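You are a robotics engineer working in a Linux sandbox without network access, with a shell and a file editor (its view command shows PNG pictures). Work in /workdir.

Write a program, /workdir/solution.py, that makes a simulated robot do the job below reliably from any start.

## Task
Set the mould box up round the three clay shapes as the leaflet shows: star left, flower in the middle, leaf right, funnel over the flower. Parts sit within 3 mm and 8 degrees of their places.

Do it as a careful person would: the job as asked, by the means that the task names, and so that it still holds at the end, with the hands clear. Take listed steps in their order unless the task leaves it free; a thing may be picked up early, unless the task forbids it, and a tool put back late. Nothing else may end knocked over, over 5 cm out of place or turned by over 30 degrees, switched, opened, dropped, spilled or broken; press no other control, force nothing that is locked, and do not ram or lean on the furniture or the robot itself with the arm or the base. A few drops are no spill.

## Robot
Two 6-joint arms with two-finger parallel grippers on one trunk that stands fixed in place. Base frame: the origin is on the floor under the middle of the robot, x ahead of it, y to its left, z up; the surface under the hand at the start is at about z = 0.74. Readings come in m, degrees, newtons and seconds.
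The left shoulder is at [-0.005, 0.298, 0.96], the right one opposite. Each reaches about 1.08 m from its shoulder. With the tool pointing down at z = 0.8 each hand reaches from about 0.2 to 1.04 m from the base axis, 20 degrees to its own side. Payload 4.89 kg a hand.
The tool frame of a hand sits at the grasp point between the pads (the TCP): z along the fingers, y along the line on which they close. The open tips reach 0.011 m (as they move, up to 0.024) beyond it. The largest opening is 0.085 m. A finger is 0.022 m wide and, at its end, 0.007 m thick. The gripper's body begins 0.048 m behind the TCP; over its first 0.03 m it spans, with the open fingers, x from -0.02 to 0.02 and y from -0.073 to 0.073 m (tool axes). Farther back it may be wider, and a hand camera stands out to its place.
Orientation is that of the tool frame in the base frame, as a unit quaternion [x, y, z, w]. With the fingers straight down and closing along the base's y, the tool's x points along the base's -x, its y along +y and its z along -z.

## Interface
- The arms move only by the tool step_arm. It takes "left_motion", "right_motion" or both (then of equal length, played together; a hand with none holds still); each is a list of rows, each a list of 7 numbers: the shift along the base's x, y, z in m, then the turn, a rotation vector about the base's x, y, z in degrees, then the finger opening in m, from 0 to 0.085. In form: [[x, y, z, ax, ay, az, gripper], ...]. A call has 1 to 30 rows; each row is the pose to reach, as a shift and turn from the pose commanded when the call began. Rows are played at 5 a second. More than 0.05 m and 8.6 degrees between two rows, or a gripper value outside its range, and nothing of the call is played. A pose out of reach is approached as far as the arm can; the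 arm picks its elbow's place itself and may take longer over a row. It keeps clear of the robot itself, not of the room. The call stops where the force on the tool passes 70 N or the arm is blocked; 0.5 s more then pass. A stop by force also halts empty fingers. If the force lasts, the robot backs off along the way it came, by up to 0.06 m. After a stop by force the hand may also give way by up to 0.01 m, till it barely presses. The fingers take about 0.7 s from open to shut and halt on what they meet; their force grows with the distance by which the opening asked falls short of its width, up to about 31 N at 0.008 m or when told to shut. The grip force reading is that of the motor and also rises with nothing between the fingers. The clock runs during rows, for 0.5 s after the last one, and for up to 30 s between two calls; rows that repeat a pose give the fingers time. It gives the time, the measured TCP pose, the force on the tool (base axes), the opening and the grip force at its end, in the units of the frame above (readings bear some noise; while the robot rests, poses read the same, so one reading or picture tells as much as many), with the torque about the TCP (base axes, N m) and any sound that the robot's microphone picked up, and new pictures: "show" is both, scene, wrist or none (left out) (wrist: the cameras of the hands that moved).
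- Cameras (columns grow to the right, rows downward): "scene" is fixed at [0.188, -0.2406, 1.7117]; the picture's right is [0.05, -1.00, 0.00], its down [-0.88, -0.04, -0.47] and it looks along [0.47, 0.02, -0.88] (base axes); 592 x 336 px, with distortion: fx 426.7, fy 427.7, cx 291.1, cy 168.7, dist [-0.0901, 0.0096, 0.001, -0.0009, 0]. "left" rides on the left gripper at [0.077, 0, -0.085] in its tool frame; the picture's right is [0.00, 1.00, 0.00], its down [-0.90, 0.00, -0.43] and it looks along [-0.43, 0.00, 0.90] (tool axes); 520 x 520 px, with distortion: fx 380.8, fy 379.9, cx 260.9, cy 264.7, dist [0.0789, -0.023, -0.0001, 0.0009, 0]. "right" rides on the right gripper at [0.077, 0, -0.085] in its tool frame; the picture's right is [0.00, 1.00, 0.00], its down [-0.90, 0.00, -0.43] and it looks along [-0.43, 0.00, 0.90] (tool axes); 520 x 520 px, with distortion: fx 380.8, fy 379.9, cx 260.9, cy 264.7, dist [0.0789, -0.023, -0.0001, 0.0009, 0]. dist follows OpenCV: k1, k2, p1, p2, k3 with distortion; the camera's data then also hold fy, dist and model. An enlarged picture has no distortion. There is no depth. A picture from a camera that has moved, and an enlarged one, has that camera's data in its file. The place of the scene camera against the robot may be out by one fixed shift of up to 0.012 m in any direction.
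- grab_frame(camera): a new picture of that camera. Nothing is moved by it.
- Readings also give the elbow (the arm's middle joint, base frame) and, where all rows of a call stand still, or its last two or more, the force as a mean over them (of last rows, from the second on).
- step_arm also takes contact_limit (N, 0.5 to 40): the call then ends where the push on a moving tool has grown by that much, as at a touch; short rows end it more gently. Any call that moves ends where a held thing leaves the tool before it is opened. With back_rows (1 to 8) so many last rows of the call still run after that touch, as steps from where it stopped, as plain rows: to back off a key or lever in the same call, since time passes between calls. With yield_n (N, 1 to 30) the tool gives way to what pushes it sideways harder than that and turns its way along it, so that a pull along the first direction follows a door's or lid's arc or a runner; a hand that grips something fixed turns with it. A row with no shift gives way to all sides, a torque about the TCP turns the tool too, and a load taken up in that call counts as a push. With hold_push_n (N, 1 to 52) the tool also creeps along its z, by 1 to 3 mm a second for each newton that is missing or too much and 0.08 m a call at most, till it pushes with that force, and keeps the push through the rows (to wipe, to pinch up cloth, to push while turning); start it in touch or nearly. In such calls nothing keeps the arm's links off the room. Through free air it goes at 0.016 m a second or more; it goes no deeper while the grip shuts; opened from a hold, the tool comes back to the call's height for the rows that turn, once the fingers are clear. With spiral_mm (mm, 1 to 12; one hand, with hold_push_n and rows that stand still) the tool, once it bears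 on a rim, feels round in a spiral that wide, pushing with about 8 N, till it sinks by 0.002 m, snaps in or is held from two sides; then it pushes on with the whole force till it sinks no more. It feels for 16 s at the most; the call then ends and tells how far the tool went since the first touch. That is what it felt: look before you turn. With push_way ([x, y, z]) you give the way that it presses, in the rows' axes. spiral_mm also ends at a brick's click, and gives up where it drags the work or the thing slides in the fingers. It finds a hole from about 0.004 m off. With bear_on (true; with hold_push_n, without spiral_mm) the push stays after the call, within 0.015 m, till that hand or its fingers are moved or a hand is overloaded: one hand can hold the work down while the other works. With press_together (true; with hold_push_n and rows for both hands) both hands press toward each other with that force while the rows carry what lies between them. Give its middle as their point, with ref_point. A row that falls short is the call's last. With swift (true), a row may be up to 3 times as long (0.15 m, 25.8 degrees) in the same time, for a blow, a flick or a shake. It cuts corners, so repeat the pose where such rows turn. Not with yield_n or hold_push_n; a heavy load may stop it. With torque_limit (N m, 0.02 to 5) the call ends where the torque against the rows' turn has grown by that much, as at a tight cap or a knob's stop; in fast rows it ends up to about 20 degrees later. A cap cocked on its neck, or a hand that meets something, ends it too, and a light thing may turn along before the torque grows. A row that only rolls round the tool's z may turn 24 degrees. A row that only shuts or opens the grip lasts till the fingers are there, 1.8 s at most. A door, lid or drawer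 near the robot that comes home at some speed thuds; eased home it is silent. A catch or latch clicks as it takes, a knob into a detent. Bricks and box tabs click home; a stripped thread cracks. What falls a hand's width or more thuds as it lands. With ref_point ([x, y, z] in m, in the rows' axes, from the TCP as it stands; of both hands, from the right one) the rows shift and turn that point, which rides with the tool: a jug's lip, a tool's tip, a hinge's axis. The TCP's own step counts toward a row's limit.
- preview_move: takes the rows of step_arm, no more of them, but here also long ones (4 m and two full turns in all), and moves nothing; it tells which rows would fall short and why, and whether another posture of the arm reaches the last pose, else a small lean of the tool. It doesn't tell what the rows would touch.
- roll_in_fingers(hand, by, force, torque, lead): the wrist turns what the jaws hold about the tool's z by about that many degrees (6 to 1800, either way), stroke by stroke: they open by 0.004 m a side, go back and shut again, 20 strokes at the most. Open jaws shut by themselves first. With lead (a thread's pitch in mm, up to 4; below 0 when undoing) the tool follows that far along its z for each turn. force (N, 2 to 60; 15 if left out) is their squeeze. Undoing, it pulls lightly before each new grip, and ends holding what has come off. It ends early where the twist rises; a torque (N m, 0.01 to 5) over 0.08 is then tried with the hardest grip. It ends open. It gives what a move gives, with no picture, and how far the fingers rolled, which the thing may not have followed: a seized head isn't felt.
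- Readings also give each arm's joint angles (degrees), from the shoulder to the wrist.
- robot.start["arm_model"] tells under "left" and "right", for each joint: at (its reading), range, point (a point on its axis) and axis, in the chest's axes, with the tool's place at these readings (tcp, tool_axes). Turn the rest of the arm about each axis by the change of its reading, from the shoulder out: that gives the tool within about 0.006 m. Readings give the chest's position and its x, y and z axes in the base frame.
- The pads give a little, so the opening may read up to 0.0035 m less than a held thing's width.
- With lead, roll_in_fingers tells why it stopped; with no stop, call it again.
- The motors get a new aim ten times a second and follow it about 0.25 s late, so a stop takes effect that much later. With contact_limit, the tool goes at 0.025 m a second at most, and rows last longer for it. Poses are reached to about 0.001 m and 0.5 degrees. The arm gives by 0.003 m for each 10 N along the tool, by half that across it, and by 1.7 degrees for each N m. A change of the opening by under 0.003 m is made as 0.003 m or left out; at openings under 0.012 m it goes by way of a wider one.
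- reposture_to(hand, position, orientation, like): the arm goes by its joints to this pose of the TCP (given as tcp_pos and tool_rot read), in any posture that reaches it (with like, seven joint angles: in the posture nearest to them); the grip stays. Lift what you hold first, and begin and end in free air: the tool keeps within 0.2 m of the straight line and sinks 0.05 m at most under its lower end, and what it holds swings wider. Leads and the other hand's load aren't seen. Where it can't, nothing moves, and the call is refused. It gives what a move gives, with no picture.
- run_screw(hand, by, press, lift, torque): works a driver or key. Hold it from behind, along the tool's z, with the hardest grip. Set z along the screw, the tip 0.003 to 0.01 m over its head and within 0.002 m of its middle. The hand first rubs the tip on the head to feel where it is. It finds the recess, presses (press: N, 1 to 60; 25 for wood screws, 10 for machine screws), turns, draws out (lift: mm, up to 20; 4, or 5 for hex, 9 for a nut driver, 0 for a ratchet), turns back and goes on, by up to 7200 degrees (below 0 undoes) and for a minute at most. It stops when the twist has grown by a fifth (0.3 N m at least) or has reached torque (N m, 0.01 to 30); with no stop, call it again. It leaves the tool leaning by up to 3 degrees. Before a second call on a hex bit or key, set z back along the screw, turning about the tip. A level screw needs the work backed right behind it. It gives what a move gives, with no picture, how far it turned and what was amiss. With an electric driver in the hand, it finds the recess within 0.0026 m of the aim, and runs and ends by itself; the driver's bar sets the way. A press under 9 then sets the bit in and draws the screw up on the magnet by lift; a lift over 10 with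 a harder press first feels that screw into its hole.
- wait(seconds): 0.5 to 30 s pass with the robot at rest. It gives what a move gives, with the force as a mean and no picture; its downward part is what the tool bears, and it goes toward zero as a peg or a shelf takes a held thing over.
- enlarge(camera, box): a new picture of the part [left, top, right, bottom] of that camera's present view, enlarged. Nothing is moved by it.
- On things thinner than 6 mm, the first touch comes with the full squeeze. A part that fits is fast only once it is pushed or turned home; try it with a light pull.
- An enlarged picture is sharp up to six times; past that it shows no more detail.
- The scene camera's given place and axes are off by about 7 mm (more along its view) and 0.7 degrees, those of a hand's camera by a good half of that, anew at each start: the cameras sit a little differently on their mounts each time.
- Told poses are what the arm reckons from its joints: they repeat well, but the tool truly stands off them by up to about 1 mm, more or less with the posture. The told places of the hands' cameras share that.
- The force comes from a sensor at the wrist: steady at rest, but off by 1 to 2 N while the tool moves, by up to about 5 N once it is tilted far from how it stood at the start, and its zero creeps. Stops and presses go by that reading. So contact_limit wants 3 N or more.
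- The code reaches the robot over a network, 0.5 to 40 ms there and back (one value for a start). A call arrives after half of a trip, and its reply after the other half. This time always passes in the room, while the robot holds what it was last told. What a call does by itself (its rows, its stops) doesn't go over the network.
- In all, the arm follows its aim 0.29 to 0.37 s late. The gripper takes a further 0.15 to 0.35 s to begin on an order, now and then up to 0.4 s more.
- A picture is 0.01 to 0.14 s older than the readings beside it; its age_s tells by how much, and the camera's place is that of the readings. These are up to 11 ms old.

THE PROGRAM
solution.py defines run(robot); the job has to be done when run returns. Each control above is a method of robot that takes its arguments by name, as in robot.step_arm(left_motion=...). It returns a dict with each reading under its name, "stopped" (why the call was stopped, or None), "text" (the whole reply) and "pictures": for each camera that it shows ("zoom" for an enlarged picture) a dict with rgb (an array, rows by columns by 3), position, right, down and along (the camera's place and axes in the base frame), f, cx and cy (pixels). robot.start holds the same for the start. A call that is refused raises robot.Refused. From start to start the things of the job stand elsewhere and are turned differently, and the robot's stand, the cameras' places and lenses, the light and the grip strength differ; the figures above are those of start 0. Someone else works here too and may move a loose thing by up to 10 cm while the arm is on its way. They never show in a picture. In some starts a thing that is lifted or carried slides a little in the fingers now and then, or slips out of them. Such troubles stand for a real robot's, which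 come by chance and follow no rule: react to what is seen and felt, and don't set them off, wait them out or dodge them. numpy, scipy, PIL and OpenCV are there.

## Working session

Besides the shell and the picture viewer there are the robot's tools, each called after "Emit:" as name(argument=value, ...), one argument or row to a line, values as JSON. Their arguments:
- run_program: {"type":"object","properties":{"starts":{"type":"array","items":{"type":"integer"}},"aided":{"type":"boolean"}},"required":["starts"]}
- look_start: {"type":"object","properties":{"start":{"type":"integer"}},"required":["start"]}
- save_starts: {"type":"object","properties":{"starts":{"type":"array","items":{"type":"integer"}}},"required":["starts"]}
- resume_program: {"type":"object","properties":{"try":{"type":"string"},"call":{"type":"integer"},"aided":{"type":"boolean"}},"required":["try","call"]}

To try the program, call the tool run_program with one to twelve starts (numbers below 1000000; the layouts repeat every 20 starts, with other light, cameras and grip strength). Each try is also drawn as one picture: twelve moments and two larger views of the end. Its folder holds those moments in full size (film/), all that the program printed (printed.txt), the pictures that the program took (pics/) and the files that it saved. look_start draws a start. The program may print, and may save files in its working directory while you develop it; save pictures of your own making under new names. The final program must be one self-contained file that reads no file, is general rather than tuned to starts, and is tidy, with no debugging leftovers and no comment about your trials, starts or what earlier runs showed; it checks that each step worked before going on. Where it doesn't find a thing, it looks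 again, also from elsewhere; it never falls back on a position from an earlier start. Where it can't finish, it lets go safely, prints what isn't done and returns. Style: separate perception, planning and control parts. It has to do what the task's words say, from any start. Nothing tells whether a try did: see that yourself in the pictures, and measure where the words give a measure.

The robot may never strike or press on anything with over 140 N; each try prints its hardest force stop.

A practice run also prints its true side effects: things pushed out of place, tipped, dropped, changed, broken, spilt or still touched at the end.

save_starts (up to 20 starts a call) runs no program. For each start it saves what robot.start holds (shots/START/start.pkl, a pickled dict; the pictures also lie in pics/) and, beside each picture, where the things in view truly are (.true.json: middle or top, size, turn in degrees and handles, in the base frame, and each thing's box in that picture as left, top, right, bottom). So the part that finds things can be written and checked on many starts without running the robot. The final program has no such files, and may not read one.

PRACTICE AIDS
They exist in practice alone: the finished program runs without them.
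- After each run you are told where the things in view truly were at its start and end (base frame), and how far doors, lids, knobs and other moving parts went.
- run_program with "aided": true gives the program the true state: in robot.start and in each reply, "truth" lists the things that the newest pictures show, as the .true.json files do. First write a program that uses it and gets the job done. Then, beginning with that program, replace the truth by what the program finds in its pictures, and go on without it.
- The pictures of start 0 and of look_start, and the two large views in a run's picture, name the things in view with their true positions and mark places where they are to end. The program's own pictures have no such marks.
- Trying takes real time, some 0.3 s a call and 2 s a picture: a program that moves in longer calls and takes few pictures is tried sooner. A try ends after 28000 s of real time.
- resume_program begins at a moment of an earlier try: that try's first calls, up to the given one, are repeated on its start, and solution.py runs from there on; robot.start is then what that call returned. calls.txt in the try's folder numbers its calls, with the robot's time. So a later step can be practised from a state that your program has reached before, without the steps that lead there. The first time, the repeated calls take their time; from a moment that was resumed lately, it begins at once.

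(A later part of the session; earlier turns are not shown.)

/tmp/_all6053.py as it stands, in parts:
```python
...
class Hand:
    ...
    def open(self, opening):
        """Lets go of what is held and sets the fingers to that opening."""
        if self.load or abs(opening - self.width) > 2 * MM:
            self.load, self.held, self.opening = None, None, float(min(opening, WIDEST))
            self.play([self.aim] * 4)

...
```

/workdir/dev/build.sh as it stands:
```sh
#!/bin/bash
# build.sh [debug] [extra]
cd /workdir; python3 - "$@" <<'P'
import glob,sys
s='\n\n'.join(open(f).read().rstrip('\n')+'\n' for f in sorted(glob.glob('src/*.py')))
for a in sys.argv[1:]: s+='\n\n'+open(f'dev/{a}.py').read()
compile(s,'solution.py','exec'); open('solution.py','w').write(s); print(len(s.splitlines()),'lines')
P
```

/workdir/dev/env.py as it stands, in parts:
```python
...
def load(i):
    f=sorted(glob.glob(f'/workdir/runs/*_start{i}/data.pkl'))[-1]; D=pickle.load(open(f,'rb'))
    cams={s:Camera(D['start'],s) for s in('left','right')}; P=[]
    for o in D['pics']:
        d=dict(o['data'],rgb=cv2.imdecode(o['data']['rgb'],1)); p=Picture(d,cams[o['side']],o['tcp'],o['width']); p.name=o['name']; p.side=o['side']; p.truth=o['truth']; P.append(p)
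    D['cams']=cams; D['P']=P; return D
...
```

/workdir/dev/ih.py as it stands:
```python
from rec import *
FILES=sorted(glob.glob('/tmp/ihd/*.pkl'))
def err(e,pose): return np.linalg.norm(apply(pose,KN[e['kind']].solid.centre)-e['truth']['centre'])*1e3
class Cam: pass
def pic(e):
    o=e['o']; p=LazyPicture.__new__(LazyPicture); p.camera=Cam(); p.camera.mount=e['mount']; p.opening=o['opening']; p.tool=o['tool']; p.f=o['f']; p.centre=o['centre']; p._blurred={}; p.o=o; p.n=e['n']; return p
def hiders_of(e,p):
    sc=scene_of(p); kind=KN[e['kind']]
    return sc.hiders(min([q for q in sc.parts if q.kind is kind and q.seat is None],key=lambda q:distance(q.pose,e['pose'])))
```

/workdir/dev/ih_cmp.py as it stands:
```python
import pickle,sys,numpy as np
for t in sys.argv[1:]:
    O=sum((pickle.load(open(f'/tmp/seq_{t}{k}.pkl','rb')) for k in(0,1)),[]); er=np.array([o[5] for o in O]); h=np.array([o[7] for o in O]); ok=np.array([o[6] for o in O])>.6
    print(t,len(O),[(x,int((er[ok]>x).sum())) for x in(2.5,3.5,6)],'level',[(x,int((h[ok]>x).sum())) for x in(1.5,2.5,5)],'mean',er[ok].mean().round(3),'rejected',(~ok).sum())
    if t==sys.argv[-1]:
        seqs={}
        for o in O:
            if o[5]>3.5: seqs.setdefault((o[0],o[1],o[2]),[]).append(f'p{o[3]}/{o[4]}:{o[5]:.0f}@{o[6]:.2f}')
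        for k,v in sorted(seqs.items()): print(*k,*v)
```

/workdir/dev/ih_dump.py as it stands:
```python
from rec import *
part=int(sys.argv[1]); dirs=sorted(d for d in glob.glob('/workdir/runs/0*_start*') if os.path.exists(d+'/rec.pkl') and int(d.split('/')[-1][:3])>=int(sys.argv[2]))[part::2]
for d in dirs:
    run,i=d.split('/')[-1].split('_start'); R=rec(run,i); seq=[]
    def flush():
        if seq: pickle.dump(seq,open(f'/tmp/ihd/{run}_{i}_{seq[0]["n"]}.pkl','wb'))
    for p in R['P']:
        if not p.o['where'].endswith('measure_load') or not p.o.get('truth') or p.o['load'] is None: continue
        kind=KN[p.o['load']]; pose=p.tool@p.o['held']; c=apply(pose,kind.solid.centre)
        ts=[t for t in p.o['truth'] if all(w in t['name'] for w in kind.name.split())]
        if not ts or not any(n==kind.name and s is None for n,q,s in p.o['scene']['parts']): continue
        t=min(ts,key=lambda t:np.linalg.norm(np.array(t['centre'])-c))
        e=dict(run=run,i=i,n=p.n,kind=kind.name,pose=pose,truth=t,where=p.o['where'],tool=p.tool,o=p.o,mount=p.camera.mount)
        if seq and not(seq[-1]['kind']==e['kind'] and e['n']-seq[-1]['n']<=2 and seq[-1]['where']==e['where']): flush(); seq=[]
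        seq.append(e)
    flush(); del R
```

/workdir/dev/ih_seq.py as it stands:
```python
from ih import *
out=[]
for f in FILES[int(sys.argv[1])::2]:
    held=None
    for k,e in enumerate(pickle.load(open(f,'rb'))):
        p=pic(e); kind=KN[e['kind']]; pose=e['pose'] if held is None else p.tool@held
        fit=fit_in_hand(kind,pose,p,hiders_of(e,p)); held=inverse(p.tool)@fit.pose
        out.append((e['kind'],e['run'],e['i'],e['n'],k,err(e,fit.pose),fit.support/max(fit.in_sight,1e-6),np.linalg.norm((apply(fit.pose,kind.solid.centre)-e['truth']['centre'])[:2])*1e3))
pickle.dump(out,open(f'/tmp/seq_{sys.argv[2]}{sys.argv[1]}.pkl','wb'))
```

Emit:
run_program(
  starts=[89,90,92,93,94,95,96,97,98,99],
  aided=true,
)

```text
start 89: the program ran to its end; ended at 873 s after 425 calls; force stops 0; side effects: none; picture: runs/028_start89/film.png
truly, at the start (base frame, m): cream clay star middle [0.613, -0.23, 0.765], turned -90.0 degrees; brown clay flower middle [0.648, -0.388, 0.763], turned 115.0 degrees; grey clay leaf middle [0.553, -0.201, 0.752], turned 95.0 degrees; pink key stud middle [0.582, 0.076, 0.764], turned 77.0 degrees; pink key stud middle [0.578, -0.022, 0.764], turned -141.0 degrees; long blue wall middle [0.633, 0.19, 0.781], turned -90.0 degrees; long blue wall middle [0.743, 0.19, 0.781], turned -90.0 degrees; short blue wall middle [0.798, 0.19, 0.781], turned -90.0 degrees; short blue wall middle [0.688, 0.19, 0.781], turned -90.0 degrees; orange corner clip middle [0.702, -0.173, 0.761], turned -78.0 degrees; orange corner clip middle [0.686, -0.242, 0.761], turned -90.0 degrees; orange corner clip middle [0.812, -0.165, 0.761], turned -11.0 degrees; orange corner clip middle [0.844, -0.252, 0.761], turned -167.0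 degrees; white funnel bridge middle [0.75, -0.361, 0.773], turned -124.0 degrees; yellow t-shirt middle [0.717, -0.525, 0.775], its own corners (two of the hem, then the upper outer ends) [[0.637, -0.52, 0.742], [0.712, -0.502, 0.741], [0.734, -0.623, 0.741], [0.656, -0.452, 0.743]], the middle of its top edge [0.809, -0.577, 0.742], 17% lying open; black mould base middle [0.728, -0.03, 0.763], turned -90.0 degrees
truly, at the end (base frame, m): cream clay star middle [0.728, 0.012, 0.775], turned -90.0 degrees; brown clay flower middle [0.727, -0.03, 0.775], turned 90.0 degrees; grey clay leaf middle [0.728, -0.072, 0.775], turned -89.0 degrees; pink key stud middle [0.754, -0.009, 0.776], turned 61.0 degrees; pink key stud middle [0.701, -0.051, 0.776], turned 166.0 degrees; long blue wall middle [0.768, -0.03, 0.788], turned -90.0 degrees; long blue wall middle [0.687, -0.03, 0.788], turned -90.0 degrees; short blue wall middle [0.728, -0.098, 0.788], turned 0.0 degrees; short blue wall middle [0.728, 0.038, 0.788], turned 180.0 degrees; orange corner clip middle [0.761, 0.031, 0.811], turned 180.0 degrees; orange corner clip middle [0.695, -0.09, 0.811], turned 0.0 degrees; orange corner clip middle [0.761, -0.09, 0.811], turned 90.0 degrees; orange corner clip middle [0.695, 0.031, 0.811], turned -91.0 degrees; white funnel bridge middle [0.728, -0.03, 0.827], turned 90.0 degrees; black mould base middle [0.728, -0.03, 0.763], turned -90.0 degrees; mould parts board middle [0.718, -0.03, 0.753], turned -90.0 degrees
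The stud is in place.
The stud is in place.
The leaf is in place.
The star is in place.
The flower is in place.
The long wall is in place.
The long wall is in place.
The short wall is in place.
The short wall is in place.
The clip is in place.
The clip is in place.
The clip is in place.
The clip is in place.
The bridge is in place.
The mould box is set up.

start 90: the program ran to its end; ended at 977 s after 453 calls; force stops 0; side effects: none; picture: runs/028_start90/film.png
truly, at the start (base frame, m): cream clay star middle [0.47, -0.214, 0.751], turned 0.0 degrees; brown clay flower middle [0.475, -0.287, 0.751], turned -10.0 degrees; grey clay leaf middle [0.563, -0.1, 0.763], turned 110.0 degrees; pink key stud middle [0.474, -0.168, 0.752], turned 142.0 degrees; pink key stud middle [0.466, -0.13, 0.752], turned 32.0 degrees; long blue wall middle [0.583, 0.19, 0.781], turned -90.0 degrees; long blue wall middle [0.693, 0.19, 0.781], turned -90.0 degrees; short blue wall middle [0.748, 0.19, 0.781], turned -90.0 degrees; short blue wall middle [0.638, 0.19, 0.781], turned -90.0 degrees; orange corner clip middle [0.637, -0.21, 0.761], turned 60.0 degrees; orange corner clip middle [0.801, -0.104, 0.761], turned -88.0 degrees; orange corner clip middle [0.79, 0.157, 0.761], turned 77.0 degrees; orange corner clip middle [0.773, -0.171, 0.761], turned 92.0 degrees; white funnel bridge middle [0.781, -0.333, 0.773], turned -52.0 degrees; black mould base middle [0.678, -0.03, 0.763], turned -90.0 degrees; mould parts board middle [0.668, -0.03, 0.753], turned -90.0 degrees
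truly, at the end (base frame, m): cream clay star middle [0.679, 0.011, 0.775], turned 89.0 degrees; brown clay flower middle [0.678, -0.031, 0.775], turned 90.0 degrees; grey clay leaf middle [0.678, -0.072, 0.775], turned 90.0 degrees; pink key stud middle [0.704, -0.01, 0.776], turned -93.0 degrees; pink key stud middle [0.652, -0.052, 0.776], turned 125.0 degrees; long blue wall middle [0.719, -0.031, 0.788], turned -90.0 degrees; long blue wall middle [0.638, -0.031, 0.788], turned -90.0 degrees; short blue wall middle [0.679, -0.099, 0.788], turned 180.0 degrees; short blue wall middle [0.678, 0.038, 0.788], turned -180.0 degrees; orange corner clip middle [0.646, -0.091, 0.811], turned 0.0 degrees; orange corner clip middle [0.645, 0.03, 0.811], turned -90.0 degrees; orange corner clip middle [0.711, -0.091, 0.811], turned 90.0 degrees; orange corner clip middle [0.711, 0.03, 0.811], turned 179.0 degrees; white funnel bridge middle [0.679, -0.03, 0.827], turned -90.0 degrees; black mould base middle [0.678, -0.03, 0.763], turned -90.0 degrees; mould parts board middle [0.668, -0.03, 0.753], turned -90.0 degrees
The stud is in place.
The stud is in place.
The flower is in place.
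The leaf is in place.
The star is in place.
The long wall is in place.
The long wall is in place.
The short wall is in place.
The short wall is in place.
The clip is in place.
The clip is in place.
The clip is in place.
The clip is in place.
The bridge is in place.
The mould box is set up.

start 92: the program ran to its end; ended at 900 s after 438 calls; force stops 0; side effects: none; picture: runs/028_start92/film.png
truly, at the start (base frame, m): cream clay star middle [0.476, -0.246, 0.751], turned 139.0 degrees; brown clay flower middle [0.633, -0.32, 0.763], turned 105.0 degrees; grey clay leaf middle [0.603, -0.181, 0.765], turned -69.0 degrees; pink key stud middle [0.578, 0.073, 0.764], turned -112.0 degrees; pink key stud middle [0.555, 0.04, 0.764], turned -173.0 degrees; long blue wall middle [0.583, 0.19, 0.781], turned -90.0 degrees; long blue wall middle [0.693, 0.19, 0.781], turned -90.0 degrees; short blue wall middle [0.748, 0.19, 0.781], turned -90.0 degrees; short blue wall middle [0.638, 0.19, 0.781], turned -90.0 degrees; orange corner clip middle [0.795, 0.049, 0.761], turned 173.0 degrees; orange corner clip middle [0.665, -0.163, 0.761], turned -85.0 degrees; orange corner clip middle [0.795, -0.171, 0.761], turned -14.0 degrees; orange corner clip middle [0.807, -0.081, 0.761], turned 84.0 degrees; white funnel bridge middle [0.776, -0.332, 0.773], turned 28.0 degrees; yellow t-shirt middle [0.667, -0.525, 0.775], its own corners (two of the hem, then the upper outer ends) [[0.586, -0.52, 0.742], [0.662, -0.502, 0.741], [0.683, -0.623, 0.741], [0.606, -0.452, 0.743]], the middle of its top edge [0.759, -0.578, 0.742], 17% lying open; black mould base middle [0.678, -0.03, 0.763], turned -90.0 degrees
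truly, at the end (base frame, m): cream clay star middle [0.678, 0.012, 0.775], turned 90.0 degrees; brown clay flower middle [0.678, -0.03, 0.775], turned 90.0 degrees; grey clay leaf middle [0.678, -0.072, 0.775], turned -91.0 degrees; pink key stud middle [0.652, -0.051, 0.776], turned -166.0 degrees; pink key stud middle [0.704, -0.009, 0.776], turned 141.0 degrees; long blue wall middle [0.719, -0.03, 0.788], turned -90.0 degrees; long blue wall middle [0.637, -0.03, 0.788], turned -90.0 degrees; short blue wall middle [0.678, -0.098, 0.788], turned 180.0 degrees; short blue wall middle [0.678, 0.038, 0.788], turned -180.0 degrees; orange corner clip middle [0.711, 0.031, 0.811], turned 180.0 degrees; orange corner clip middle [0.645, -0.09, 0.811], turned 0.0 degrees; orange corner clip middle [0.711, -0.09, 0.811], turned 90.0 degrees; orange corner clip middle [0.645, 0.03, 0.811], turned -90.0 degrees; white funnel bridge middle [0.678, -0.03, 0.827], turned 90.0 degrees; black mould base middle [0.678, -0.03, 0.763], turned -90.0 degrees; mould parts board middle [0.668, -0.03, 0.753], turned -90.0 degrees
The stud is in place.
The stud is in place.
The leaf is in place.
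The star is in place.
The flower is in place.
The long wall is in place.
The long wall is in place.
The short wall is in place.
The short wall is in place.
The clip is in place.
The clip is in place.
The clip is in place.
The clip is in place.
The bridge is in place.
The mould box is set up.

start 93: the program ran to its end; ended at 1001 s after 475 calls; force stops 0; side effects: none; picture: runs/028_start93/film.png
truly, at the start (base frame, m): cream clay star middle [0.47, -0.211, 0.751], turned 154.0 degrees; brown clay flower middle [0.491, -0.276, 0.755], turned 84.0 degrees; grey clay leaf middle [0.474, -0.058, 0.752], turned 1.0 degrees; pink key stud middle [0.492, -0.137, 0.752], turned -146.0 degrees; pink key stud middle [0.613, -0.161, 0.764], turned 151.0 degrees; long blue wall middle [0.583, 0.24, 0.781], turned -90.0 degrees; long blue wall middle [0.693, 0.24, 0.781], turned -90.0 degrees; short blue wall middle [0.748, 0.24, 0.781], turned -90.0 degrees; short blue wall middle [0.638, 0.24, 0.781], turned -90.0 degrees; orange corner clip middle [0.799, -0.185, 0.761], turned -51.0 degrees; orange corner clip middle [0.643, -0.113, 0.761], turned -177.0 degrees; orange corner clip middle [0.699, -0.154, 0.761], turned 101.0 degrees; orange corner clip middle [0.804, -0.073, 0.761], turned -170.0 degrees; white funnel bridge middle [0.735, -0.282, 0.773], turned 150.0 degrees; yellow t-shirt middle [0.667, -0.475, 0.775], its own corners (two of the hem, then the upper outer ends) [[0.586, -0.47, 0.742], [0.662, -0.452, 0.741], [0.683, -0.573, 0.741], [0.606, -0.402, 0.743]], the middle of its top edge [0.759, -0.528, 0.742], 17% lying open; black mould base middle [0.678, 0.02, 0.763], turned -90.0 degrees
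truly, at the end (base frame, m): cream clay star middle [0.678, 0.062, 0.775], turned 90.0 degrees; brown clay flower middle [0.678, 0.02, 0.775], turned -90.0 degrees; grey clay leaf middle [0.678, -0.022, 0.775], turned -90.0 degrees; pink key stud middle [0.652, -0.001, 0.776], turned -28.0 degrees; pink key stud middle [0.704, 0.04, 0.776], turned -84.0 degrees; long blue wall middle [0.719, 0.019, 0.788], turned -90.0 degrees; long blue wall middle [0.637, 0.019, 0.788], turned -90.0 degrees; short blue wall middle [0.678, -0.048, 0.788], turned 180.0 degrees; short blue wall middle [0.678, 0.088, 0.788], turned -180.0 degrees; orange corner clip middle [0.711, -0.041, 0.811], turned 90.0 degrees; orange corner clip middle [0.645, -0.041, 0.811], turned 0.0 degrees; orange corner clip middle [0.711, 0.08, 0.811], turned 180.0 degrees; orange corner clip middle [0.645, 0.08, 0.811], turned -90.0 degrees; white funnel bridge middle [0.678, 0.019, 0.827], turned 90.0 degrees; black mould base middle [0.678, 0.02, 0.763], turned -90.0 degrees; mould parts board middle [0.668, 0.02, 0.753], turned -90.0 degrees
The stud is in place.
The stud is in place.
The leaf is in place.
The flower is in place.
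The star is in place.
The long wall is in place.
The long wall is in place.
The short wall is in place.
The short wall is in place.
The clip is in place.
The clip is in place.
The clip is in place.
The clip is in place.
The bridge is in place.
The mould box is set up.

start 94: the program ran to its end; ended at 972 s after 462 calls; force stops 0; side effects: none; picture: runs/028_start94/film.png
truly, at the start (base frame, m): cream clay star middle [0.563, -0.18, 0.765], turned -90.0 degrees; brown clay flower middle [0.543, -0.326, 0.763], turned -167.0 degrees; grey clay leaf middle [0.491, -0.15, 0.751], turned 23.0 degrees; pink key stud middle [0.537, -0.039, 0.764], turned -120.0 degrees; pink key stud middle [0.594, 0.14, 0.764], turned -87.0 degrees; long blue wall middle [0.583, 0.24, 0.781], turned -90.0 degrees; long blue wall middle [0.693, 0.24, 0.781], turned -90.0 degrees; short blue wall middle [0.748, 0.24, 0.781], turned -90.0 degrees; short blue wall middle [0.638, 0.24, 0.781], turned -90.0 degrees; orange corner clip middle [0.764, -0.202, 0.761], turned -104.0 degrees; orange corner clip middle [0.621, -0.163, 0.761], turned -100.0 degrees; orange corner clip middle [0.793, -0.028, 0.761], turned -90.0 degrees; orange corner clip middle [0.691, -0.109, 0.761], turned -97.0 degrees; white funnel bridge middle [0.75, -0.317, 0.773], turned 66.0 degrees; yellow t-shirt middle [0.667, -0.475, 0.775], its own corners (two of the hem, then the upper outer ends) [[0.587, -0.47, 0.742], [0.662, -0.452, 0.741], [0.684, -0.573, 0.741], [0.606, -0.402, 0.743]], the middle of its top edge [0.759, -0.527, 0.742], 17% lying open; black mould base middle [0.678, 0.02, 0.763], turned -90.0 degrees
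truly, at the end (base frame, m): cream clay star middle [0.678, 0.063, 0.775], turned -90.0 degrees; brown clay flower middle [0.678, 0.02, 0.775], turned -90.0 degrees; grey clay leaf middle [0.678, -0.022, 0.775], turned 90.0 degrees; pink key stud middle [0.653, 0.0, 0.776], turned -140.0 degrees; pink key stud middle [0.704, 0.042, 0.776], turned -111.0 degrees; long blue wall middle [0.719, 0.02, 0.788], turned -90.0 degrees; long blue wall middle [0.638, 0.02, 0.788], turned -90.0 degrees; short blue wall middle [0.678, -0.048, 0.788], turned -180.0 degrees; short blue wall middle [0.678, 0.088, 0.788], turned -180.0 degrees; orange corner clip middle [0.711, -0.04, 0.811], turned 90.0 degrees; orange corner clip middle [0.645, -0.041, 0.811], turned 0.0 degrees; orange corner clip middle [0.645, 0.08, 0.811], turned -90.0 degrees; orange corner clip middle [0.711, 0.081, 0.811], turned 180.0 degrees; white funnel bridge middle [0.678, 0.021, 0.827], turned -90.0 degrees; black mould base middle [0.678, 0.02, 0.763], turned -90.0 degrees; mould parts board middle [0.668, 0.02, 0.753], turned -90.0 degrees
The stud is in place.
The stud is in place.
The leaf is in place.
The star is in place.
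The flower is in place.
Trouble: the long wall has left the left hand
The long wall is in place.
The long wall is in place.
The short wall is in place.
The short wall is in place.
The clip is in place.
The clip is in place.
The clip is in place.
The clip is in place.
The bridge is in place.
The mould box is set up.

start 95: the program ran to its end; ended at 991 s after 479 calls; force stops 0; side effects: none; picture: runs/028_start95/film.png
truly, at the start (base frame, m): cream clay star middle [0.663, -0.18, 0.765], turned -90.0 degrees; brown clay flower middle [0.686, -0.293, 0.763], turned 141.0 degrees; grey clay leaf middle [0.595, -0.141, 0.752], turned -95.0 degrees; pink key stud middle [0.686, 0.053, 0.764], turned -176.0 degrees; pink key stud middle [0.589, -0.095, 0.752], turned -71.0 degrees; long blue wall middle [0.683, 0.24, 0.781], turned -90.0 degrees; long blue wall middle [0.793, 0.24, 0.781], turned -90.0 degrees; short blue wall middle [0.848, 0.24, 0.781], turned -90.0 degrees; short blue wall middle [0.738, 0.24, 0.781], turned -90.0 degrees; orange corner clip middle [0.757, -0.123, 0.761], turned -94.0 degrees; orange corner clip middle [0.735, -0.192, 0.761], turned -90.0 degrees; orange corner clip middle [0.889, 0.135, 0.761], turned -142.0 degrees; orange corner clip middle [0.885, -0.164, 0.761], turned -10.0 degrees; white funnel bridge middle [0.856, -0.248, 0.773], turned 93.0 degrees; yellow t-shirt middle [0.767, -0.475, 0.775], its own corners (two of the hem, then the upper outer ends) [[0.686, -0.47, 0.742], [0.762, -0.452, 0.741], [0.783, -0.573, 0.741], [0.706, -0.402, 0.743]], the middle of its top edge [0.859, -0.528, 0.742], 17% lying open; black mould base middle [0.778, 0.02, 0.763], turned -90.0 degrees
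truly, at the end (base frame, m): cream clay star middle [0.778, 0.062, 0.775], turned -90.0 degrees; brown clay flower middle [0.778, 0.02, 0.775], turned -90.0 degrees; grey clay leaf middle [0.778, -0.022, 0.775], turned -90.0 degrees; pink key stud middle [0.805, 0.041, 0.776], turned -162.0 degrees; pink key stud middle [0.753, -0.001, 0.776], turned -74.0 degrees; long blue wall middle [0.819, 0.02, 0.788], turned 90.0 degrees; long blue wall middle [0.738, 0.019, 0.788], turned -90.0 degrees; short blue wall middle [0.779, -0.048, 0.788], turned 0.0 degrees; short blue wall middle [0.778, 0.088, 0.788], turned 180.0 degrees; orange corner clip middle [0.746, 0.08, 0.811], turned -90.0 degrees; orange corner clip middle [0.745, -0.041, 0.811], turned 0.0 degrees; orange corner clip middle [0.811, 0.081, 0.811], turned 180.0 degrees; orange corner clip middle [0.812, -0.04, 0.811], turned 90.0 degrees; white funnel bridge middle [0.778, 0.02, 0.827], turned 90.0 degrees; black mould base middle [0.778, 0.02, 0.763], turned -90.0 degrees; mould parts board middle [0.768, 0.02, 0.753], turned -90.0 degrees
The stud is in place.
The stud is in place.
Trouble: the leaf is no longer where it was
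The leaf is in place.
The star is in place.
The flower is in place.
The long wall is in place.
The long wall is in place.
The short wall is in place.
The short wall is in place.
The clip is in place.
The clip is in place.
The clip is in place.
The clip is in place.
The bridge is in place.
The mould box is set up.

start 96: the program ran to its end; ended at 965 s after 450 calls; force stops 0; side effects: none; picture: runs/028_start96/film.png
truly, at the start (base frame, m): cream clay star middle [0.563, -0.23, 0.765], turned -90.0 degrees; brown clay flower middle [0.573, -0.382, 0.763], turned -5.0 degrees; grey clay leaf middle [0.492, -0.212, 0.752], turned 104.0 degrees; pink key stud middle [0.483, 0.063, 0.746], turned -80.0 degrees; pink key stud middle [0.498, -0.262, 0.752], turned -63.0 degrees; long blue wall middle [0.583, 0.19, 0.781], turned -90.0 degrees; long blue wall middle [0.693, 0.19, 0.781], turned -90.0 degrees; short blue wall middle [0.748, 0.19, 0.781], turned -90.0 degrees; short blue wall middle [0.638, 0.19, 0.781], turned -90.0 degrees; orange corner clip middle [0.635, -0.182, 0.761], turned 78.0 degrees; orange corner clip middle [0.674, -0.245, 0.761], turned -109.0 degrees; orange corner clip middle [0.635, 0.101, 0.761], turned 11.0 degrees; orange corner clip middle [0.798, -0.213, 0.761], turned -25.0 degrees; white funnel bridge middle [0.755, -0.319, 0.773], turned 177.0 degrees; yellow t-shirt middle [0.667, -0.525, 0.775], its own corners (two of the hem, then the upper outer ends) [[0.587, -0.52, 0.742], [0.662, -0.502, 0.741], [0.684, -0.623, 0.741], [0.606, -0.452, 0.743]], the middle of its top edge [0.759, -0.577, 0.742], 17% lying open; black mould base middle [0.678, -0.03, 0.763], turned -90.0 degrees
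truly, at the end (base frame, m): cream clay star middle [0.678, 0.012, 0.775], turned -90.0 degrees; brown clay flower middle [0.679, -0.03, 0.775], turned 90.0 degrees; grey clay leaf middle [0.678, -0.072, 0.775], turned -90.0 degrees; pink key stud middle [0.653, -0.051, 0.776], turned 104.0 degrees; pink key stud middle [0.705, -0.009, 0.776], turned 63.0 degrees; long blue wall middle [0.719, -0.029, 0.788], turned -90.0 degrees; long blue wall middle [0.638, -0.03, 0.788], turned -90.0 degrees; short blue wall middle [0.679, -0.098, 0.788], turned -180.0 degrees; short blue wall middle [0.678, 0.038, 0.788], turned -180.0 degrees; orange corner clip middle [0.711, 0.031, 0.811], turned -180.0 degrees; orange corner clip middle [0.712, -0.09, 0.811], turned 90.0 degrees; orange corner clip middle [0.645, -0.091, 0.811], turned 0.0 degrees; orange corner clip middle [0.646, 0.031, 0.811], turned -90.0 degrees; white funnel bridge middle [0.678, -0.029, 0.827], turned 90.0 degrees; black mould base middle [0.678, -0.03, 0.763], turned -90.0 degrees; mould parts board middle [0.668, -0.03, 0.753], turned -90.0 degrees
The stud is in place.
The stud is in place.
The leaf is in place.
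The star is in place.
The flower is in place.
The long wall is in place.
The long wall is in place.
The short wall is in place.
The short wall is in place.
The clip is in place.
The clip is in place.
The clip is in place.
The clip is in place.
The bridge is in place.
The mould box is set up.

start 97: the program ran to its end; ended at 792 s after 419 calls; force stops 0; side effects: none; picture: runs/028_start97/film.png
truly, at the start (base frame, m): cream clay star middle [0.52, -0.277, 0.751], turned 176.0 degrees; brown clay flower middle [0.519, -0.367, 0.751], turned 58.0 degrees; grey clay leaf middle [0.559, -0.195, 0.75], turned -1.0 degrees; pink key stud middle [0.608, -0.008, 0.764], turned -111.0 degrees; pink key stud middle [0.603, 0.036, 0.764], turned 33.0 degrees; long blue wall middle [0.633, 0.14, 0.781], turned -90.0 degrees; long blue wall middle [0.743, 0.14, 0.781], turned -90.0 degrees; short blue wall middle [0.798, 0.14, 0.781], turned -90.0 degrees; short blue wall middle [0.688, 0.14, 0.781], turned -90.0 degrees; orange corner clip middle [0.845, -0.218, 0.761], turned -36.0 degrees; orange corner clip middle [0.678, -0.222, 0.761], turned -65.0 degrees; orange corner clip middle [0.755, -0.222, 0.761], turned -90.0 degrees; orange corner clip middle [0.819, -0.291, 0.761], turned 57.0 degrees; white funnel bridge middle [0.701, -0.436, 0.773], turned -74.0 degrees; black mould base middle [0.728, -0.08, 0.763], turned -90.0 degrees; mould parts board middle [0.718, -0.08, 0.753], turned -90.0 degrees
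truly, at the end (base frame, m): cream clay star middle [0.728, -0.038, 0.775], turned 90.0 degrees; brown clay flower middle [0.729, -0.08, 0.775], turned 90.0 degrees; grey clay leaf middle [0.729, -0.122, 0.775], turned 90.0 degrees; pink key stud middle [0.703, -0.101, 0.776], turned -81.0 degrees; pink key stud middle [0.755, -0.059, 0.776], turned 58.0 degrees; long blue wall middle [0.769, -0.08, 0.788], turned -90.0 degrees; long blue wall middle [0.688, -0.08, 0.788], turned -90.0 degrees; short blue wall middle [0.729, -0.148, 0.788], turned 180.0 degrees; short blue wall middle [0.728, -0.012, 0.788], turned 180.0 degrees; orange corner clip middle [0.695, -0.019, 0.811], turned -90.0 degrees; orange corner clip middle [0.696, -0.14, 0.811], turned 0.0 degrees; orange corner clip middle [0.761, -0.019, 0.811], turned 180.0 degrees; orange corner clip middle [0.762, -0.14, 0.811], turned 90.0 degrees; white funnel bridge middle [0.728, -0.08, 0.827], turned -90.0 degrees; black mould base middle [0.728, -0.08, 0.763], turned -90.0 degrees; mould parts board middle [0.718, -0.08, 0.753], turned -90.0 degrees
The stud is in place.
The stud is in place.
The leaf is in place.
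The star is in place.
The flower is in place.
The long wall is in place.
The long wall is in place.
The short wall is in place.
The short wall is in place.
The clip is in place.
The clip is in place.
The clip is in place.
The clip is in place.
The bridge is in place.
The mould box is set up.

start 98: the program ran to its end; ended at 944 s after 442 calls; force stops 0; side effects: none; picture: runs/028_start98/film.png
truly, at the start (base frame, m): cream clay star middle [0.563, -0.291, 0.763], turned 102.0 degrees; brown clay flower middle [0.587, -0.381, 0.763], turned 103.0 degrees; grey clay leaf middle [0.513, -0.22, 0.765], turned -90.0 degrees; pink key stud middle [0.451, -0.215, 0.752], turned 102.0 degrees; pink key stud middle [0.432, -0.306, 0.752], turned -124.0 degrees; long blue wall middle [0.533, 0.14, 0.781], turned -90.0 degrees; long blue wall middle [0.643, 0.14, 0.781], turned -90.0 degrees; short blue wall middle [0.698, 0.14, 0.781], turned -90.0 degrees; short blue wall middle [0.588, 0.14, 0.781], turned -90.0 degrees; orange corner clip middle [0.741, -0.108, 0.761], turned -137.0 degrees; orange corner clip middle [0.755, -0.263, 0.761], turned -99.0 degrees; orange corner clip middle [0.656, -0.222, 0.761], turned -90.0 degrees; orange corner clip middle [0.596, -0.21, 0.761], turned -127.0 degrees; white funnel bridge middle [0.725, -0.406, 0.773], turned -178.0 degrees; yellow t-shirt middle [0.617, -0.575, 0.775], its own corners (two of the hem, then the upper outer ends) [[0.537, -0.57, 0.742], [0.612, -0.552, 0.741], [0.634, -0.673, 0.741], [0.557, -0.502, 0.743]], the middle of its top edge [0.709, -0.627, 0.742], 17% lying open; black mould base middle [0.628, -0.08, 0.763], turned -90.0 degrees
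truly, at the end (base frame, m): cream clay star middle [0.628, -0.038, 0.775], turned 90.0 degrees; brown clay flower middle [0.628, -0.08, 0.775], turned -90.0 degrees; grey clay leaf middle [0.628, -0.122, 0.775], turned -90.0 degrees; pink key stud middle [0.654, -0.059, 0.776], turned -143.0 degrees; pink key stud middle [0.602, -0.101, 0.776], turned -4.0 degrees; long blue wall middle [0.668, -0.08, 0.788], turned -90.0 degrees; long blue wall middle [0.588, -0.08, 0.788], turned -90.0 degrees; short blue wall middle [0.628, -0.148, 0.788], turned 180.0 degrees; short blue wall middle [0.628, -0.012, 0.788], turned 180.0 degrees; orange corner clip middle [0.66, -0.14, 0.811], turned 90.0 degrees; orange corner clip middle [0.595, -0.02, 0.811], turned -90.0 degrees; orange corner clip middle [0.661, -0.02, 0.811], turned 180.0 degrees; orange corner clip middle [0.595, -0.141, 0.811], turned -1.0 degrees; white funnel bridge middle [0.628, -0.08, 0.827], turned 90.0 degrees; black mould base middle [0.628, -0.08, 0.763], turned -90.0 degrees; mould parts board middle [0.618, -0.08, 0.753], turned -90.0 degrees
The stud is in place.
The stud is in place.
The leaf is in place.
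The star is in place.
The flower is in place.
The long wall is in place.
The long wall is in place.
The short wall is in place.
The short wall is in place.
The clip is in place.
The clip is in place.
The clip is in place.
The clip is in place.
The bridge is in place.
The mould box is set up.

start 99: the program ran to its end; ended at 874 s after 440 calls; force stops 0; side effects: none; picture: runs/028_start99/film.png
truly, at the start (base frame, m): cream clay star middle [0.544, -0.17, 0.751], turned 52.0 degrees; brown clay flower middle [0.547, -0.317, 0.751], turned 116.0 degrees; grey clay leaf middle [0.595, -0.1, 0.764], turned -173.0 degrees; pink key stud middle [0.639, -0.138, 0.764], turned 5.0 degrees; pink key stud middle [0.589, 0.064, 0.764], turned -9.0 degrees; long blue wall middle [0.633, 0.19, 0.781], turned -90.0 degrees; long blue wall middle [0.743, 0.19, 0.781], turned -90.0 degrees; short blue wall middle [0.798, 0.19, 0.781], turned -90.0 degrees; short blue wall middle [0.688, 0.19, 0.781], turned -90.0 degrees; orange corner clip middle [0.818, -0.19, 0.761], turned 156.0 degrees; orange corner clip middle [0.707, -0.236, 0.761], turned 66.0 degrees; orange corner clip middle [0.755, -0.172, 0.761], turned -90.0 degrees; orange corner clip middle [0.785, -0.247, 0.761], turned -10.0 degrees; white funnel bridge middle [0.819, -0.371, 0.773], turned -42.0 degrees; yellow t-shirt middle [0.717, -0.525, 0.775], its own corners (two of the hem, then the upper outer ends) [[0.636, -0.52, 0.742], [0.712, -0.502, 0.741], [0.733, -0.623, 0.741], [0.656, -0.452, 0.743]], the middle of its top edge [0.809, -0.578, 0.742], 17% lying open; black mould base middle [0.728, -0.03, 0.763], turned -90.0 degrees
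truly, at the end (base frame, m): cream clay star middle [0.728, 0.012, 0.775], turned -90.0 degrees; brown clay flower middle [0.728, -0.03, 0.775], turned -90.0 degrees; grey clay leaf middle [0.728, -0.072, 0.775], turned -90.0 degrees; pink key stud middle [0.755, -0.009, 0.776], turned -13.0 degrees; pink key stud middle [0.703, -0.052, 0.776], turned -62.0 degrees; long blue wall middle [0.769, -0.03, 0.788], turned -90.0 degrees; long blue wall middle [0.688, -0.031, 0.788], turned -90.0 degrees; short blue wall middle [0.729, -0.098, 0.788], turned 0.0 degrees; short blue wall middle [0.729, 0.038, 0.788], turned -180.0 degrees; orange corner clip middle [0.695, 0.031, 0.811], turned -89.0 degrees; orange corner clip middle [0.695, -0.091, 0.811], turned 0.0 degrees; orange corner clip middle [0.761, 0.031, 0.811], turned -180.0 degrees; orange corner clip middle [0.762, -0.091, 0.811], turned 90.0 degrees; white funnel bridge middle [0.729, -0.03, 0.827], turned -89.0 degrees; black mould base middle [0.728, -0.03, 0.763], turned -90.0 degrees; mould parts board middle [0.718, -0.03, 0.753], turned -90.0 degrees
The stud is in place.
The stud is in place.
The flower is in place.
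The leaf is in place.
The star is in place.
The long wall is in place.
The long wall is in place.
The short wall is in place.
The short wall is in place.
The clip is in place.
The clip is in place.
The clip is in place.
The clip is in place.
The bridge is in place.
The mould box is set up.
```

```bash
cd /workdir/dev; export PYTHONPATH=.:$PYTHONPATH; mv /tmp/ihd /tmp/ihd_old; mkdir /tmp/ihd; (python3 ih_dump.py 0 28 & python3 ih_dump.py 1 28; wait); (python3 ih_seq.py 0 new & python3 ih_seq.py 1 new; wait); (SRC=/tmp/src_final1 python3 ih_seq.py 0 old & SRC=/tmp/src_final1 python3 ih_seq.py 1 old; wait); python3 ih_cmp.py old new; python3 - <<'E'
import glob,pickle
for f in sorted(glob.glob('/tmp/ihd/*')):
    s=pickle.load(open(f,'rb'))
    if len(s)>2: print(f,s[0]['kind'],len(s)-1,'attempts')
E
cd ..; grep -H "STOPPED\|TEXT\|TROUBLE\|maxrss" runs/028_*/log.txt | cut -c1-200 | sed 's/runs.028_//'
```

```text
old 291 [(2.5, 5), (3.5, 4), (6, 1)] level [(1.5, 18), (2.5, 1), (5, 1)] mean 1.115 rejected 0
new 291 [(2.5, 0), (3.5, 0), (6, 0)] level [(1.5, 16), (2.5, 0), (5, 0)] mean 1.005 rejected 0
/tmp/ihd/028_93_33.pkl stud 2 attempts
/tmp/ihd/028_93_85.pkl long wall 3 attempts
/tmp/ihd/028_99_84.pkl long wall 2 attempts
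start89/log.txt:[873s cpu84] end maxrss MB 416
start90/log.txt:[977s cpu98] end maxrss MB 424
start92/log.txt:[900s cpu89] end maxrss MB 417
start93/log.txt:[1001s cpu107] end maxrss MB 416
start94/log.txt:[436s cpu62] STOPPED stopped in row 6 (left hand): the held thing left the tool; the commanded pose is now the measured one call 194
start94/log.txt:[436s cpu62] TROUBLE in advance/mount/insert/travel the long wall has left the left hand
start94/log.txt:[972s cpu91] end maxrss MB 476
start95/log.txt:[277s cpu61] TROUBLE in advance/mount/take the leaf is no longer where it was
start95/log.txt:[991s cpu108] end maxrss MB 423
start96/log.txt:[965s cpu98] end maxrss MB 414
start97/log.txt:[792s cpu85] end maxrss MB 423
start98/log.txt:[944s cpu91] end maxrss MB 416
start99/log.txt:[874s cpu91] end maxrss MB 415
```

```bash
cd /workdir; rm -rf /tmp/ihd_old; dev/build.sh; python3 -m pyflakes solution.py 2>&1 | head; grep -n "truth\|open(\|pickle\|_say" solution.py | grep -v "\.open(\|def open" ; md5sum solution.py; cp solution.py /tmp/solution_final2.py; cp -r src /tmp/src_final2
```

```text
2390 lines
python3.13: No module named pyflakes
de80ca542a91da9b9a483515c3194383  solution.py
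```

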